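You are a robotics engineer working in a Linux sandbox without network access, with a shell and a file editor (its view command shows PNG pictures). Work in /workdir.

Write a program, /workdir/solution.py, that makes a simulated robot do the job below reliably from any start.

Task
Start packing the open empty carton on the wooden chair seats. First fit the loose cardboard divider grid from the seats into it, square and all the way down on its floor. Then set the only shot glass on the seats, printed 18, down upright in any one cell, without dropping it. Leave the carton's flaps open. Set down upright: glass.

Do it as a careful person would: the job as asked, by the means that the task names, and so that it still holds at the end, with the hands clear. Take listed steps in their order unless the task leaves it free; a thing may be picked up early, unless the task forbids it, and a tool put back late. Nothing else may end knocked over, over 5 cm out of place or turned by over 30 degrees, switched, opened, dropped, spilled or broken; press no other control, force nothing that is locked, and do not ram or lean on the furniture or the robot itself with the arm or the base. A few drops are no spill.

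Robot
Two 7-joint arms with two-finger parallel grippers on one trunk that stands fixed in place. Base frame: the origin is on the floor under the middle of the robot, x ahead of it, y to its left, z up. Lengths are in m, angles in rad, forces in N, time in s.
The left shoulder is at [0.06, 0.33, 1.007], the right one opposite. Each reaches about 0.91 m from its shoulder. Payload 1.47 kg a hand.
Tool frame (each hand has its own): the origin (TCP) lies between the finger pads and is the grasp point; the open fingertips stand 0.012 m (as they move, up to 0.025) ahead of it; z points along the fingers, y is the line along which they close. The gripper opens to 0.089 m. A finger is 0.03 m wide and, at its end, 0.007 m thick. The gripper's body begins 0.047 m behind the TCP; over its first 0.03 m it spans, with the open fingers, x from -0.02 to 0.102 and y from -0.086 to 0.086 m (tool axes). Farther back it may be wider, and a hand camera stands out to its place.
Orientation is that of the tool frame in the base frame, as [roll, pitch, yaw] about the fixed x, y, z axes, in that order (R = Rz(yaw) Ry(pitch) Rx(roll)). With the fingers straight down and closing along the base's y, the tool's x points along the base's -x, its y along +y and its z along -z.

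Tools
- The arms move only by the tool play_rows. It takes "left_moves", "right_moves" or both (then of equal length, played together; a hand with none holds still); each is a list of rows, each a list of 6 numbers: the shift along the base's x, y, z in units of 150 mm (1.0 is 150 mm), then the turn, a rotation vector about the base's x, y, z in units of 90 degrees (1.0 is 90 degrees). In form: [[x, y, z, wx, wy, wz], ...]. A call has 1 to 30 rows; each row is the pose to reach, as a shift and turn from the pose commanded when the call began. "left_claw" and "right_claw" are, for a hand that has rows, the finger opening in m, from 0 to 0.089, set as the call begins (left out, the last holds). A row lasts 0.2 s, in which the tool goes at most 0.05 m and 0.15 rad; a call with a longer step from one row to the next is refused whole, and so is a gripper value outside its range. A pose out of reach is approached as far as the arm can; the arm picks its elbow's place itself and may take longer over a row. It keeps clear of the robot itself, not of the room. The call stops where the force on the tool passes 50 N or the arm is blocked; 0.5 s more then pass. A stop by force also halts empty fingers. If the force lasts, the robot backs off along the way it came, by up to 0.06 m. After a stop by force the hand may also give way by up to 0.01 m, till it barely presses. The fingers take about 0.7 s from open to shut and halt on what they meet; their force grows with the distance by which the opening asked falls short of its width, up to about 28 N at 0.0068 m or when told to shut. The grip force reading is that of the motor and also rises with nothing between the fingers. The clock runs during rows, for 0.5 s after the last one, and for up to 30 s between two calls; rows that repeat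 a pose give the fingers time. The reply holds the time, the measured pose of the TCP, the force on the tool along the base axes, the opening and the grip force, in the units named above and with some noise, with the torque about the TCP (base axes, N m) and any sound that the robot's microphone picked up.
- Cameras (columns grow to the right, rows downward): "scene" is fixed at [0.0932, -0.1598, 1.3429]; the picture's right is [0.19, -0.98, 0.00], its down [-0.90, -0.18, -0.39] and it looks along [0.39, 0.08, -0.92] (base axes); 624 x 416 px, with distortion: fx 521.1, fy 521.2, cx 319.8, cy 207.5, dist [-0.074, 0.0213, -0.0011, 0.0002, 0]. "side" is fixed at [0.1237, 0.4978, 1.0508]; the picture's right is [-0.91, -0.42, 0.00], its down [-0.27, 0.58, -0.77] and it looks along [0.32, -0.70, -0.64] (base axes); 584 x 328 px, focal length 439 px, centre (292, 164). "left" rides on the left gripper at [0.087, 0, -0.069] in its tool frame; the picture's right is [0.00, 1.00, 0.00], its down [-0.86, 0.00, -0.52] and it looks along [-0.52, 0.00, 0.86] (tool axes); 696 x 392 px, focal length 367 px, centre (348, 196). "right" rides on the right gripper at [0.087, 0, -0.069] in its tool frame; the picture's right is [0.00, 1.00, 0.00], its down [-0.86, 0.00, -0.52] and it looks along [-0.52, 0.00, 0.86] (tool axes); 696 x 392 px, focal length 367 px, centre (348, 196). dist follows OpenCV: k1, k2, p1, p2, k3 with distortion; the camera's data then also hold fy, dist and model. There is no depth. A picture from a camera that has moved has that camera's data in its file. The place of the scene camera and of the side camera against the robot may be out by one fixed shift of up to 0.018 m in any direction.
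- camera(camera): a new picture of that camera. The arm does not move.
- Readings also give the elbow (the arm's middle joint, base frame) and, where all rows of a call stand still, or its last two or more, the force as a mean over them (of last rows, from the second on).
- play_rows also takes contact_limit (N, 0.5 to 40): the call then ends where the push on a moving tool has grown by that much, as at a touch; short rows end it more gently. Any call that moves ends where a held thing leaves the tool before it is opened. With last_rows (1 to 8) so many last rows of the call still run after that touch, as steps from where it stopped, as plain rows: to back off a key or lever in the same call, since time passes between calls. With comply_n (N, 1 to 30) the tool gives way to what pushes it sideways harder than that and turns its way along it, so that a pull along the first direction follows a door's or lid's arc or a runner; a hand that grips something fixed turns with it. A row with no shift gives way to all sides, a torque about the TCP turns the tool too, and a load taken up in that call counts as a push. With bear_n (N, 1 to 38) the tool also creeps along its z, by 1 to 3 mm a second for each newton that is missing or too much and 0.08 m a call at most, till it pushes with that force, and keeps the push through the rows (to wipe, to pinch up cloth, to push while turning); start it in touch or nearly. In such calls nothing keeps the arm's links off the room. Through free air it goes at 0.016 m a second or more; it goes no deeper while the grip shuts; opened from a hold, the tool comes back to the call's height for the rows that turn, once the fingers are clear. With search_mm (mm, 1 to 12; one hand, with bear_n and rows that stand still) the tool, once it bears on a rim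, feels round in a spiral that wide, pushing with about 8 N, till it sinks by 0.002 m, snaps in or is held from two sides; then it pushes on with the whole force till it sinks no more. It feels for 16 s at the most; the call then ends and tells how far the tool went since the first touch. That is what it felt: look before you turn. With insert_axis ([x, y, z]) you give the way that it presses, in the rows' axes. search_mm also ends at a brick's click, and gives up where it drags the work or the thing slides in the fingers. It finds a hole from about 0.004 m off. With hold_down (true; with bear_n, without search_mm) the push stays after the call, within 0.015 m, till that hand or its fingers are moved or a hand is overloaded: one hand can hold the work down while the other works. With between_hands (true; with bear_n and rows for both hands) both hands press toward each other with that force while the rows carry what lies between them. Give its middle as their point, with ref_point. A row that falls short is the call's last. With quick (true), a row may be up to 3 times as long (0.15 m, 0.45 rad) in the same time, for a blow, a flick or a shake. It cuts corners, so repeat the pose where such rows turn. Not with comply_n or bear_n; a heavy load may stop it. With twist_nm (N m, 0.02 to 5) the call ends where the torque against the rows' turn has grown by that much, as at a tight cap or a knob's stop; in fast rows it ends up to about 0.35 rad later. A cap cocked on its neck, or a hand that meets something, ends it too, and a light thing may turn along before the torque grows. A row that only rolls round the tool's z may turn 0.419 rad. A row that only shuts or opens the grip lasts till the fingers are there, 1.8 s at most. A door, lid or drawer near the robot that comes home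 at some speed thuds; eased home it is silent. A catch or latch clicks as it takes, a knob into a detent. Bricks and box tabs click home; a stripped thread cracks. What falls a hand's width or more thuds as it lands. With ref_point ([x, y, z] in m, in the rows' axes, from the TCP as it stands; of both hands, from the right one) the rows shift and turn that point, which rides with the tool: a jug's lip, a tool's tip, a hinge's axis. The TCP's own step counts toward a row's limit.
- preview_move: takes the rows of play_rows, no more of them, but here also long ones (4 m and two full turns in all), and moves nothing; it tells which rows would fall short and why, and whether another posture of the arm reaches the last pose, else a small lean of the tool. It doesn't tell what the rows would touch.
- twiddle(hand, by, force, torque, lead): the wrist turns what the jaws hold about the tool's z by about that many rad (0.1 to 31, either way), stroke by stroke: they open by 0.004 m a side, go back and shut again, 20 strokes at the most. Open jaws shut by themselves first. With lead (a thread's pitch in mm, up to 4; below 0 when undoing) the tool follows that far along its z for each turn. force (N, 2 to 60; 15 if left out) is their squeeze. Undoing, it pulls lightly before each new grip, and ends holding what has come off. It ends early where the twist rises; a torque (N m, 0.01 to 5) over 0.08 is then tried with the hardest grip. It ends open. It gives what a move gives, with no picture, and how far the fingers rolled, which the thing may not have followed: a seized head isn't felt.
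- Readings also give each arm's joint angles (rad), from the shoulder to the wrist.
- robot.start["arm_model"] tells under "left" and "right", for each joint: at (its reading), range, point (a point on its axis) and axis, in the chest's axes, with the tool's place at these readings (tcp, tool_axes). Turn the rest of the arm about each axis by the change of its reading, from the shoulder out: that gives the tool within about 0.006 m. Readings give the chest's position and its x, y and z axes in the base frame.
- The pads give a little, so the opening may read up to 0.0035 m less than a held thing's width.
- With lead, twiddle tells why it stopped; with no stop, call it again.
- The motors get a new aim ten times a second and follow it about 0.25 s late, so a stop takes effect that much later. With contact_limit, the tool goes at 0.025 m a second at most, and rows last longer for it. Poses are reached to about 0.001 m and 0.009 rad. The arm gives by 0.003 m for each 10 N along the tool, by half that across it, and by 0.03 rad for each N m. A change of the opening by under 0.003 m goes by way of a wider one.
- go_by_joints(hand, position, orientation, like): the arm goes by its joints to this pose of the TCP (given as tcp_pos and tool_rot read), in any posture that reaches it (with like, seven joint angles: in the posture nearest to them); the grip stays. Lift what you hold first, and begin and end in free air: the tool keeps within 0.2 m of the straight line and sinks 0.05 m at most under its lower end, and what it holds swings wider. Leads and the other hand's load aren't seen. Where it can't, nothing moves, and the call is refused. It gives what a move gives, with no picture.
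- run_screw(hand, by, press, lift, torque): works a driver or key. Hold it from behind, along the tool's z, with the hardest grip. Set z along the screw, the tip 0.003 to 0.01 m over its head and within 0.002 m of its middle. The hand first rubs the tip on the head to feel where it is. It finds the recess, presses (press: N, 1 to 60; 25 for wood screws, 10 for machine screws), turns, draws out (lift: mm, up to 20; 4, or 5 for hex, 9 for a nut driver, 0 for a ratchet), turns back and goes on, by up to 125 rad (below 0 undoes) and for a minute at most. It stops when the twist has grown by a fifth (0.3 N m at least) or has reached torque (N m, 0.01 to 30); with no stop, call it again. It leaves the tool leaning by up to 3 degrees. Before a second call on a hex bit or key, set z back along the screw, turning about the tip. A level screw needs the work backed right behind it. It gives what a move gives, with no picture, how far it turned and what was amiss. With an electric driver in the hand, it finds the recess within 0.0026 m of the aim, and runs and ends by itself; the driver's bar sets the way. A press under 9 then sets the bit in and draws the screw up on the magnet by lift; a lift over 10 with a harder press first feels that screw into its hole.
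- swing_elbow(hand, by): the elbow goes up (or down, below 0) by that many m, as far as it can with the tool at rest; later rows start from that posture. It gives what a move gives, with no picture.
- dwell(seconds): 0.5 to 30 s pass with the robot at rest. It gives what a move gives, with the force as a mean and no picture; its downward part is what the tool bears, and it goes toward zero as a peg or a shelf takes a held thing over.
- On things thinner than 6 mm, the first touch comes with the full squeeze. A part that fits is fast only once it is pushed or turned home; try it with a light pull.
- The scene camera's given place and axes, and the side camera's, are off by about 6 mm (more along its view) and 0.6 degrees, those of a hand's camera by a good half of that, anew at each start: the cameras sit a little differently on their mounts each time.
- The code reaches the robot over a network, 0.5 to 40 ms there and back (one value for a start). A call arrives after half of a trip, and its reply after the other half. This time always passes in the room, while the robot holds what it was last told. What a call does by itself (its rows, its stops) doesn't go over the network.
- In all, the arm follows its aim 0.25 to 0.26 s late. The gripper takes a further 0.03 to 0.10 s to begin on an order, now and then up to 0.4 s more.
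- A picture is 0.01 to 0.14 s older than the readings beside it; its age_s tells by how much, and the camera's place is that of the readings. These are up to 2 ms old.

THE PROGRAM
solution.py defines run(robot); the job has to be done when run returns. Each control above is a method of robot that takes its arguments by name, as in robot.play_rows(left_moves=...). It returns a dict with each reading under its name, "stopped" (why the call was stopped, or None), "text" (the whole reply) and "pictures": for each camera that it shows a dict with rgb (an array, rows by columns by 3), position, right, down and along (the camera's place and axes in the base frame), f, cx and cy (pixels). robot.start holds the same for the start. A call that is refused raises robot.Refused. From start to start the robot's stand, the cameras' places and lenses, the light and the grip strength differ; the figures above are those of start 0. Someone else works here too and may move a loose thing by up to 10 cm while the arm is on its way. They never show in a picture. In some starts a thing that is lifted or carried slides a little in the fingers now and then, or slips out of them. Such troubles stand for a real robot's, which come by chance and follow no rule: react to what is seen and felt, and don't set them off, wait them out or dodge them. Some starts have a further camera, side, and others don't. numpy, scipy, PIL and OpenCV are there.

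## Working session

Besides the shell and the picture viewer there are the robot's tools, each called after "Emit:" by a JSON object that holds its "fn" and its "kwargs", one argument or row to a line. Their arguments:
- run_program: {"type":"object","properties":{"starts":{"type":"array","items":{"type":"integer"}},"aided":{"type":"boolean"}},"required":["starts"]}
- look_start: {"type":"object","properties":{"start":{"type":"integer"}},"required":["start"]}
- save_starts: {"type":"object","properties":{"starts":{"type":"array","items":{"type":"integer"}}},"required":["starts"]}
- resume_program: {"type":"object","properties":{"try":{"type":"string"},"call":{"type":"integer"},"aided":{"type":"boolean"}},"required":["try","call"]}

Start 0 reads:
time: 0.0
left_tcp_pos: [0.4944, 0.0685, 0.7289]
left_tool_rot: [-3.141, 0.0, -3.142]
left_force: [-0.4, 0.6, 0.6]
left_moment: [-0.05, 0.01, 0.01]
left_width: 0.0889
left_grip_force: 0.1
left_joint angles: [0.267, 0.546, 0.269, 2.086, -0.271, 0.541, -2.41]
left_elbow: [0.2452, 0.2634, 1.2323]
right_tcp_pos: [0.441, -0.2855, 0.6722]
right_tool_rot: [3.141, 0.002, 3.14]
right_force: [0.1, 0.7, -0.1]
right_moment: [0.0, -0.03, 0.0]
right_width: 0.0888
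right_grip_force: 0.0
right_joint angles: [-0.311, 0.504, 0.304, 2.478, -0.696, 0.229, -2.501]
right_elbow: [0.2394, -0.3731, 1.2387]
chest position: [0.0, -0.0, 1.0071]
chest axes: [[1.0, -0.0004, 0.0], [0.0004, 1.0, 0.0], [0.0, 0.0, 1.0]]
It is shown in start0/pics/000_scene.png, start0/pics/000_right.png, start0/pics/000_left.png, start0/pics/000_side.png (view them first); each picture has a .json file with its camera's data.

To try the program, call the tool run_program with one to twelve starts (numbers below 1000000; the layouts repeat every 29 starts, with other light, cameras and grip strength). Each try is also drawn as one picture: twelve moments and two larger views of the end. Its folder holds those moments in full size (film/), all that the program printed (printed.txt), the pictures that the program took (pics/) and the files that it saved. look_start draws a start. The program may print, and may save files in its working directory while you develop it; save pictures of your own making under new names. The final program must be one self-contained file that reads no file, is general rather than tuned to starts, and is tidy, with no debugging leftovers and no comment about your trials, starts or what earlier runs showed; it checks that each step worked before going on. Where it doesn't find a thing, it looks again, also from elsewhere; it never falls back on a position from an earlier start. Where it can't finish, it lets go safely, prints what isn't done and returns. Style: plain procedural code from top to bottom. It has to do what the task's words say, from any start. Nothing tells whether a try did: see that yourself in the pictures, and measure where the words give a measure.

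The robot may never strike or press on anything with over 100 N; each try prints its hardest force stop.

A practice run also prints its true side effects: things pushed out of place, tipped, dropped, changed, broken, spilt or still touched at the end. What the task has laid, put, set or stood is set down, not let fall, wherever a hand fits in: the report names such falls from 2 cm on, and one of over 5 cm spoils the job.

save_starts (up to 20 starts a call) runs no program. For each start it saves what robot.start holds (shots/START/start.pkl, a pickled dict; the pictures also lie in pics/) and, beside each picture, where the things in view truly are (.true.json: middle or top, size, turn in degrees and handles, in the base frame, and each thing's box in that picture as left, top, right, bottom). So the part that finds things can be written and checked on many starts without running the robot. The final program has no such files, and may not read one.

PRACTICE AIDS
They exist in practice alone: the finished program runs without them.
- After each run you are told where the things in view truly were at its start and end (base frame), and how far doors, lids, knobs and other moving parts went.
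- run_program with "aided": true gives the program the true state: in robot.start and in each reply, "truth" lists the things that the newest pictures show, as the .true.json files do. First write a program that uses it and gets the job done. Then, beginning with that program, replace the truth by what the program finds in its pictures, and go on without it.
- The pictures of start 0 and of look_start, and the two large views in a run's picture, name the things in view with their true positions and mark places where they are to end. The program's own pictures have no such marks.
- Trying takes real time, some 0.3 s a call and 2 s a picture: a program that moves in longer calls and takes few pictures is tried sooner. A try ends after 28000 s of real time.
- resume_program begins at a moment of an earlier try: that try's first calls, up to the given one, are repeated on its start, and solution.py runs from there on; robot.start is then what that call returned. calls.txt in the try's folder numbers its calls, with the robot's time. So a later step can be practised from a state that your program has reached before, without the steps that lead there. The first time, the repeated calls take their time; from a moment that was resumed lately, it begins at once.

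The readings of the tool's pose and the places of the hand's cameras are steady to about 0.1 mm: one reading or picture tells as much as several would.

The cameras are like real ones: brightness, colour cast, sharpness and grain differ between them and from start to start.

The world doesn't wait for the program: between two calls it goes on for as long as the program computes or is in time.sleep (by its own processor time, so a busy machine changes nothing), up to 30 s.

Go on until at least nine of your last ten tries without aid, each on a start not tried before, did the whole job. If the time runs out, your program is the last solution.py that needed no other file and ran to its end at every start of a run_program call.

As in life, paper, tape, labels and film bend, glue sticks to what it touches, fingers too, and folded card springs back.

```bash
cd /workdir; ls -laR . | head -50; cat start0/pics/*.json; nproc; python3 -c "import cv2, scipy, numpy; print(cv2.__version__, scipy.__version__, numpy.__version__)"; python3 --version
```

```text
.:
total 16
drwxr-xr-x  4 agent agent 4096 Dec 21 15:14 .
drwxr-xr-x 22 root  root  4096 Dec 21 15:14 ..
drwxr-xr-x  2 agent agent 4096 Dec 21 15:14 pics
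drwxr-xr-x  3 agent agent 4096 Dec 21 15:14 start0

./pics:
total 8
drwxr-xr-x 2 agent agent 4096 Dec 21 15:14 .
drwxr-xr-x 4 agent agent 4096 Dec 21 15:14 ..

./start0:
total 12
drwxr-xr-x 3 agent agent 4096 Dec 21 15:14 .
drwxr-xr-x 4 agent agent 4096 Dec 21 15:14 ..
drwxr-xr-x 2 agent agent 4096 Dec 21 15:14 pics

./start0/pics:
total 1360
drwxr-xr-x 2 agent agent   4096 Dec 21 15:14 .
drwxr-xr-x 3 agent agent   4096 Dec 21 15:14 ..
-rw-r--r-- 1 agent agent    191 Jan  1  1970 000_left.json
-rw-r--r-- 1 agent agent 332013 Jan  1  1970 000_left.png
-rw-r--r-- 1 agent agent    196 Jan  1  1970 000_right.json
-rw-r--r-- 1 agent agent 373304 Jan  1  1970 000_right.png
-rw-r--r-- 1 agent agent    276 Jan  1  1970 000_scene.json
-rw-r--r-- 1 agent agent 360349 Jan  1  1970 000_scene.png
-rw-r--r-- 1 agent agent    199 Jan  1  1970 000_side.json
-rw-r--r-- 1 agent agent 292288 Jan  1  1970 000_side.png
{"position": [0.4078, 0.0682, 0.7977], "right": [0.0005, 1.0, 0.0004], "down": [0.856, -0.0006, 0.517], "along": [0.517, 0.0001, -0.856], "f": 366.8, "cx": 348.0, "cy": 196.0, "age_s": 0.033}{"position": [0.3545, -0.2861, 0.7406], "right": [0.0009, 1.0, -0.0001], "down": [0.8554, -0.0007, 0.518], "along": [0.518, -0.0005, -0.8554], "f": 366.8, "cx": 348.0, "cy": 196.0, "age_s": 0.036}{"position": [0.0932, -0.1598, 1.3429], "right": [0.1914, -0.9815, 0.0], "down": [-0.9026, -0.176, -0.3928], "along": [0.3855, 0.0752, -0.9196], "f": 521.1, "cx": 319.8, "cy": 207.5, "fy": 521.2, "dist": [-0.074, 0.0213, -0.0011, 0.0002, 0], "model": "radial", "age_s": 0.108}{"position": [0.1237, 0.4978, 1.0508], "right": [-0.9091, -0.4165, 0.0], "down": [-0.2661, 0.5808, -0.7693], "along": [0.3204, -0.6994, -0.6389], "f": 438.8, "cx": 292.0, "cy": 164.0, "age_s": 0.099}2
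4.12.0 1.16.1 2.3.5
Python 3.13.15
```

View /workdir/start0/pics/000_scene.png

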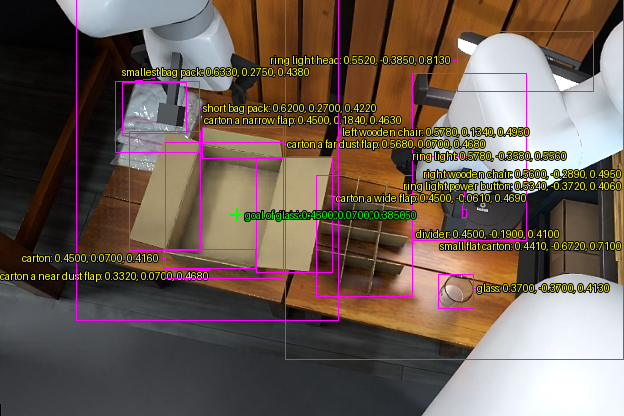

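View /workdir/start0/pics/000_right.png

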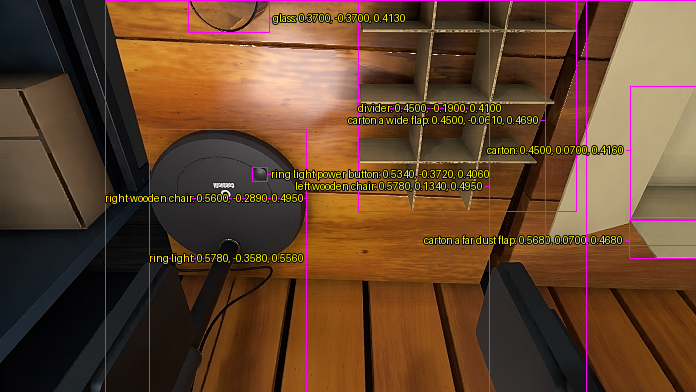

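View /workdir/start0/pics/000_left.png

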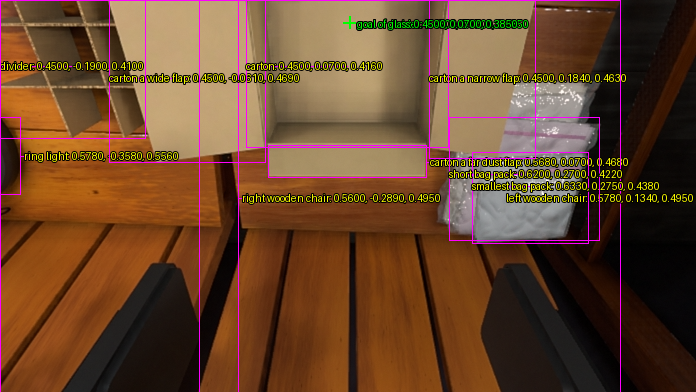

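View /workdir/start0/pics/000_side.png

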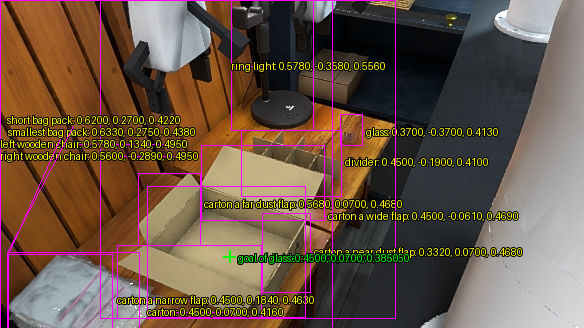

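Emit:
{"fn": "save_starts", "kwargs": {
  "starts": [0,1,2,3,4,5,6,7,8,9,10,11,12,13,14,15,16,17,18,19]
}}

```text
shots/0: start.pkl, pics/000_scene.true.json, pics/000_right.true.json, pics/000_left.true.json, pics/000_side.true.json
shots/1: start.pkl, pics/000_scene.true.json, pics/000_right.true.json, pics/000_left.true.json, pics/000_side.true.json
shots/2: start.pkl, pics/000_scene.true.json, pics/000_right.true.json, pics/000_left.true.json, pics/000_side.true.json
shots/3: start.pkl, pics/000_scene.true.json, pics/000_right.true.json, pics/000_left.true.json, pics/000_side.true.json
shots/4: start.pkl, pics/000_scene.true.json, pics/000_right.true.json, pics/000_left.true.json, pics/000_side.true.json
shots/5: start.pkl, pics/000_scene.true.json, pics/000_right.true.json, pics/000_left.true.json, pics/000_side.true.json
shots/6: start.pkl, pics/000_scene.true.json, pics/000_right.true.json, pics/000_left.true.json, pics/000_side.true.json
shots/7: start.pkl, pics/000_scene.true.json, pics/000_right.true.json, pics/000_left.true.json, pics/000_side.true.json
shots/8: start.pkl, pics/000_scene.true.json, pics/000_right.true.json, pics/000_left.true.json, pics/000_side.true.json
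shots/9: start.pkl, pics/000_scene.true.json, pics/000_right.true.json, pics/000_left.true.json, pics/000_side.true.json
shots/10: start.pkl, pics/000_scene.true.json, pics/000_right.true.json, pics/000_left.true.json, pics/000_side.true.json
shots/11: start.pkl, pics/000_scene.true.json, pics/000_right.true.json, pics/000_left.true.json, pics/000_side.true.json
shots/12: start.pkl, pics/000_scene.true.json, pics/000_right.true.json, pics/000_left.true.json, pics/000_side.true.json
shots/13: start.pkl, pics/000_scene.true.json, pics/000_right.true.json, pics/000_left.true.json, pics/000_side.true.json
shots/14: start.pkl, pics/000_scene.true.json, pics/000_right.true.json, pics/000_left.true.json, pics/000_side.true.json
shots/15: start.pkl, pics/000_scene.true.json, pics/000_right.true.json, pics/000_left.true.json, pics/000_side.true.json
shots/16: start.pkl, pics/000_scene.true.json, pics/000_right.true.json, pics/000_left.true.json, pics/000_side.true.json
shots/17: start.pkl, pics/000_scene.true.json, pics/000_right.true.json, pics/000_left.true.json, pics/000_side.true.json
shots/18: start.pkl, pics/000_scene.true.json, pics/000_right.true.json, pics/000_left.true.json, pics/000_side.true.json
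shots/19: start.pkl, pics/000_scene.true.json, pics/000_right.true.json, pics/000_left.true.json, pics/000_side.true.json
```

```bash
cd /workdir; ls shots/0 shots/0/pics; cat shots/0/pics/000_scene.true.json; echo; python3 -c "
import pickle
s=pickle.load(open('shots/0/start.pkl','rb'))
for k,v in s.items():
    if k=='pictures':
        for c,p in v.items(): print(c,{a:(b if a!='rgb' else b.shape) for a,b in p.items()})
    else: print(k,repr(v))
"
```

```text
shots/0:
pics
start.pkl

shots/0/pics:
000_left.json
000_left.png
000_left.true.json
000_right.json
000_right.png
000_right.true.json
000_scene.json
000_scene.png
000_scene.true.json
000_side.json
000_side.png
000_side.true.json
{"time_s": 0.0, "things": [{"name": "divider", "centre": [0.45, -0.19, 0.41], "size": [0.216, 0.161, 0.056], "yaw": 180.0, "tilt": 0, "foot_top_z": [0.382, 0.438], "box": [316, 175, 412, 296]}, {"name": "carton A", "top": [0.45, 0.07, 0.385], "size": [0.218, 0.163], "yaw": 180.0}, {"name": "glass", "centre": [0.37, -0.37, 0.413], "size": [0.051, 0.051, 0.062], "yaw": 180.0, "tilt": 0, "foot_top_z": [0.382, 0.444], "box": [438, 274, 473, 308]}, {"name": "ring light head", "centre": [0.552, -0.385, 0.813], "handles": [[0.469, -0.363, 0.898]], "moves": "turns", "axis": [-0.26, -0.97, 0.0], "pivot": [0.629, -0.414, 0.72], "now": 0.0, "shut_open": [-55.0, 8.0], "box": [457, 31, 593, 91]}, {"name": "ring light", "centre": [0.578, -0.358, 0.556], "size": [0.17, 0.281, 0.348], "yaw": 180.0, "tilt": 0, "foot_top_z": [0.382, 0.73], "box": [412, 73, 526, 240]}, {"name": "carton a far dust flap", "centre": [0.568, 0.07, 0.468], "handles": [[0.575, 0.07, 0.483]], "moves": "turns", "axis": [0.0, 1.0, 0.0], "pivot": [0.561, 0.07, 0.45], "now": 112.0, "shut_open": [0.0, 125.0], "box": [202, 127, 283, 158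]}, {"name": "right wooden chair", "centre": [0.56, -0.289, 0.495], "size": [0.541, 0.419, 0.99], "yaw": 178.0, "tilt": 0, "foot_top_z": [0.0, 0.99], "box": [285, -10, 623, 359]}, {"name": "carton a narrow flap", "centre": [0.45, 0.184, 0.463], "handles": [[0.45, 0.21, 0.473]], "moves": "turns", "axis": [-1.0, 0.0, 0.0], "pivot": [0.45, 0.153, 0.452], "now": 160.0, "shut_open": [0.0, 170.0], "box": [129, 131, 200, 250]}, {"name": "carton a wide flap", "centre": [0.45, -0.061, 0.469], "handles": [[0.45, -0.103, 0.484]], "moves": "turns", "axis": [1.0, 0.0, 0.0], "pivot": [0.45, -0.014, 0.452], "now": 160.4, "shut_open": [0.0, 170.0], "box": [256, 157, 332, 272]}, {"name": "ring light power button", "centre": [0.534, -0.372, 0.406], "handles": [[0.534, -0.372, 0.407]], "moves": "slides", "axis": [0.0, 0.0, -1.0], "now": -0.0, "shut_open": [0.0, 0.002], "box": [462, 209, 466, 217]}, {"name": "carton a near dust flap", "centre": [0.332, 0.07, 0.468], "handles": [[0.326, 0.07, 0.483]], "moves": "turns", "axis": [0.0, -1.0, 0.0], "pivot": [0.339, 0.07, 0.45], "now": 112.0, "shut_open": [0.0, 125.0], "box": [163, 249, 255, 268]}, {"name": "left wooden chair", "centre": [0.578, 0.134, 0.495], "size": [0.541, 0.414, 0.99], "yaw": 178.0, "tilt": 0, "foot_top_z": [0.0, 0.99], "box": [76, -10, 338, 320]}, {"name": "carton", "centre": [0.45, 0.07, 0.416], "size": [0.224, 0.169, 0.069], "yaw": 180.0, "tilt": 0, "foot_top_z": [0.382, 0.451], "box": [165, 142, 283, 278]}, {"name": "smallest bag pack", "centre": [0.633, 0.275, 0.438], "corners": [[0.585, 0.217, 0.437], [0.691, 0.226, 0.439], [0.682, 0.332, 0.437], [0.576, 0.323, 0.437]], "top_z": 0.446, "box": [122, 82, 186, 133]}, {"name": "small flat carton", "centre": [0.441, -0.672, 0.71], "size": [0.262, 0.29, 0.005], "yaw": 178.0,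 "tilt": 0, "foot_top_z": [0.707, 0.713], "box": [626, 145, 634, 291]}, {"name": "short bag pack", "centre": [0.62, 0.27, 0.422], "size": [0.126, 0.15, 0.016], "yaw": -94.0, "tilt": 0, "foot_top_z": [0.414, 0.43], "box": [115, 81, 199, 152]}]}
stopped None
text 'time: 0.0\nleft_tcp_pos: [0.4944, 0.0685, 0.7289]\nleft_tool_rot: [-3.141, 0.0, -3.142]\nleft_force: [-0.4, 0.6, 0.6]\nleft_moment: [-0.05, 0.01, 0.01]\nleft_width: 0.0889\nleft_grip_force: 0.1\nleft_joint angles: [0.267, 0.546, 0.269, 2.086, -0.271, 0.541, -2.41]\nleft_elbow: [0.2452, 0.2634, 1.2323]\nright_tcp_pos: [0.441, -0.2855, 0.6722]\nright_tool_rot: [3.141, 0.002, 3.14]\nright_force: [0.1, 0.7, -0.1]\nright_moment: [0.0, -0.03, 0.0]\nright_width: 0.0888\nright_grip_force: 0.0\nright_joint angles: [-0.311, 0.504, 0.304, 2.478, -0.696, 0.229, -2.501]\nright_elbow: [0.2394, -0.3731, 1.2387]\nchest position: [0.0, -0.0, 1.0071]\nchest axes: [[1.0, -0.0004, 0.0], [0.0004, 1.0, 0.0], [0.0, 0.0, 1.0]]'
time 0.0
left_tcp_pos [0.4944, 0.0685, 0.7289]
left_tool_rot [-3.141, 0.0, -3.142]
left_force [-0.4, 0.6, 0.6]
left_moment [-0.05, 0.01, 0.01]
left_width 0.0889
left_grip_force 0.1
left_joint angles [0.267, 0.546, 0.269, 2.086, -0.271, 0.541, -2.41]
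left_elbow [0.2452, 0.2634, 1.2323]
right_tcp_pos [0.441, -0.2855, 0.6722]
right_tool_rot [3.141, 0.002, 3.14]
right_force [0.1, 0.7, -0.1]
right_moment [0.0, -0.03, 0.0]
right_width 0.0888
right_grip_force 0.0
right_joint angles [-0.311, 0.504, 0.304, 2.478, -0.696, 0.229, -2.501]
right_elbow [0.2394, -0.3731, 1.2387]
chest position [0.0, -0.0, 1.0071]
chest axes [[1.0, -0.0004, 0.0], [0.0004, 1.0, 0.0], [0.0, 0.0, 1.0]]
scene {'position': array([ 0.0932, -0.1598,  1.3429]), 'right': array([ 0.1914, -0.9815,  0.    ]), 'down': array([-0.9026, -0.176 , -0.3928]), 'along': array([ 0.3855,  0.0752, -0.9196]), 'f': 521.1, 'cx': 319.8, 'cy': 207.5, 'fy': 521.2, 'dist': array([-0.074 ,  0.0213, -0.0011,  0.0002,  0.    ]), 'model': 'radial', 'age_s': 0.108, 'rgb': (416, 624, 3)}
right {'position': array([ 0.3545, -0.2861,  0.7406]), 'right': array([ 9.e-04,  1.e+00, -1.e-04]), 'down': array([ 8.554e-01, -7.000e-04,  5.180e-01]), 'along': array([ 5.180e-01, -5.000e-04, -8.554e-01]), 'f': 366.8, 'cx': 348.0, 'cy': 196.0, 'age_s': 0.036, 'rgb': (392, 696, 3)}
left {'position': array([0.4078, 0.0682, 0.7977]), 'right': array([5.e-04, 1.e+00, 4.e-04]), 'down': array([ 8.56e-01, -6.00e-04,  5.17e-01]), 'along': array([ 5.17e-01,  1.00e-04, -8.56e-01]), 'f': 366.8, 'cx': 348.0, 'cy': 196.0, 'age_s': 0.033, 'rgb': (392, 696, 3)}
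side {'position': array([0.1237, 0.4978, 1.0508]), 'right': array([-0.9091, -0.4165,  0.    ]), 'down': array([-0.2661,  0.5808, -0.7693]), 'along': array([ 0.3204, -0.6994, -0.6389]), 'f': 438.8, 'cx': 292.0, 'cy': 164.0, 'age_s': 0.099, 'rgb': (328, 584, 3)}
arm_model {'left': {'at': [0.26773, 0.54716, 0.26791, 2.08584, -0.27088, 0.54088, -2.41013], 'range': [[-3.05433, 3.05433], [-2.02458, 2.05949], [-3.05433, 3.05433], [-0.05236, 3.15905], [-3.05433, 3.05433], [-1.65806, 3.10669], [-3.05433, 3.05433]], 'point': [[0.06, 0.33, 0.0], [0.06, 0.33, 0.0], [0.207, 0.2897, 0.2502], [0.245, 0.2648, 0.2239], [0.4377, 0.1197, -0.0313], [0.4377, 0.1197, -0.0313], [0.4943, 0.0689, -0.1283]], 'axis': [[0.0, 0.0, -1.0], [0.2645, 0.9644, 0.0], [-0.5017, 0.1376, -0.854], [0.4731, 0.8702, -0.1378], [-0.3831, 0.344, 0.8573], [0.6682, 0.744, 0.0], [-0.0001, 0.0, 1.0]], 'slides': [False, False, False, False, False, False, False], 'tcp': [0.4943, 0.0689, -0.2781], 'tool_axes': [[-1.0, 0.0003, -0.0001], [0.0003, 1.0, 0.0], [0.0001, 0.0, -1.0]]}, 'right': {'at': [-0.30997, 0.50475, 0.30386, 2.47907, -0.69569, 0.22811, -2.50053], 'range': [[-3.05433, 3.05433], [-2.02458, 2.05949], [-3.05433, 3.05433], [-0.05236, 3.15905], [-3.05433, 3.05433], [-1.65806, 3.10669], [-3.05433, 3.05433]], 'point': [[0.06, -0.33, 0.0], [0.06, -0.33, 0.0], [0.1949, -0.3732, 0.2565], [0.2415, -0.3716, 0.2322], [0.3801, -0.3306, -0.0878], [0.3801, -0.3306, -0.0878], [0.4411, -0.2852, -0.1848]], 'axis': [[0.0, 0.0, 1.0], [0.3051, 0.9523, 0.0], [0.4606, -0.1475, 0.8753], [0.0417, 0.9886, 0.1447], [0.1823, 0.1349, -0.9739], [-0.5977, 0.8018, -0.0008], [0.001, -0.0003, -1.0]], 'slides': [False, False, False, False, False, False, False], 'tcp': [0.4413, -0.2853, -0.3346], 'tool_axes': [[-1.0, 0.0005, -0.001], [0.0005, 1.0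, -0.0003], [0.001, -0.0003, -1.0]]}}
```

Emit:
{"fn": "save_starts", "kwargs": {
  "starts": [20,21,22,23,24,25,26,27,28,29,30,31,32,33,34,35,36,37,38,39]
}}

```text
shots/20: start.pkl, pics/000_scene.true.json, pics/000_right.true.json, pics/000_left.true.json, pics/000_side.true.json
shots/21: start.pkl, pics/000_scene.true.json, pics/000_right.true.json, pics/000_left.true.json, pics/000_side.true.json
shots/22: start.pkl, pics/000_scene.true.json, pics/000_right.true.json, pics/000_left.true.json, pics/000_side.true.json
shots/23: start.pkl, pics/000_scene.true.json, pics/000_right.true.json, pics/000_left.true.json, pics/000_side.true.json
shots/24: start.pkl, pics/000_scene.true.json, pics/000_right.true.json, pics/000_left.true.json, pics/000_side.true.json
shots/25: start.pkl, pics/000_scene.true.json, pics/000_right.true.json, pics/000_left.true.json, pics/000_side.true.json
shots/26: start.pkl, pics/000_scene.true.json, pics/000_right.true.json, pics/000_left.true.json, pics/000_side.true.json
shots/27: start.pkl, pics/000_scene.true.json, pics/000_right.true.json, pics/000_left.true.json, pics/000_side.true.json
shots/28: start.pkl, pics/000_scene.true.json, pics/000_right.true.json, pics/000_left.true.json, pics/000_side.true.json
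shots/29: start.pkl, pics/000_scene.true.json, pics/000_right.true.json, pics/000_left.true.json, pics/000_side.true.json
shots/30: start.pkl, pics/000_scene.true.json, pics/000_right.true.json, pics/000_left.true.json, pics/000_side.true.json
shots/31: start.pkl, pics/000_scene.true.json, pics/000_right.true.json, pics/000_left.true.json, pics/000_side.true.json
shots/32: start.pkl, pics/000_scene.true.json, pics/000_right.true.json, pics/000_left.true.json, pics/000_side.true.json
shots/33: start.pkl, pics/000_scene.true.json, pics/000_right.true.json, pics/000_left.true.json, pics/000_side.true.json
shots/34: start.pkl, pics/000_scene.true.json, pics/000_right.true.json, pics/000_left.true.json, pics/000_side.true.json
shots/35: start.pkl, pics/000_scene.true.json, pics/000_right.true.json, pics/000_left.true.json, pics/000_side.true.json
shots/36: start.pkl, pics/000_scene.true.json, pics/000_right.true.json, pics/000_left.true.json, pics/000_side.true.json
shots/37: start.pkl, pics/000_scene.true.json, pics/000_right.true.json, pics/000_left.true.json, pics/000_side.true.json
shots/38: start.pkl, pics/000_scene.true.json, pics/000_right.true.json, pics/000_left.true.json, pics/000_side.true.json
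shots/39: start.pkl, pics/000_scene.true.json, pics/000_right.true.json, pics/000_left.true.json, pics/000_side.true.json
```

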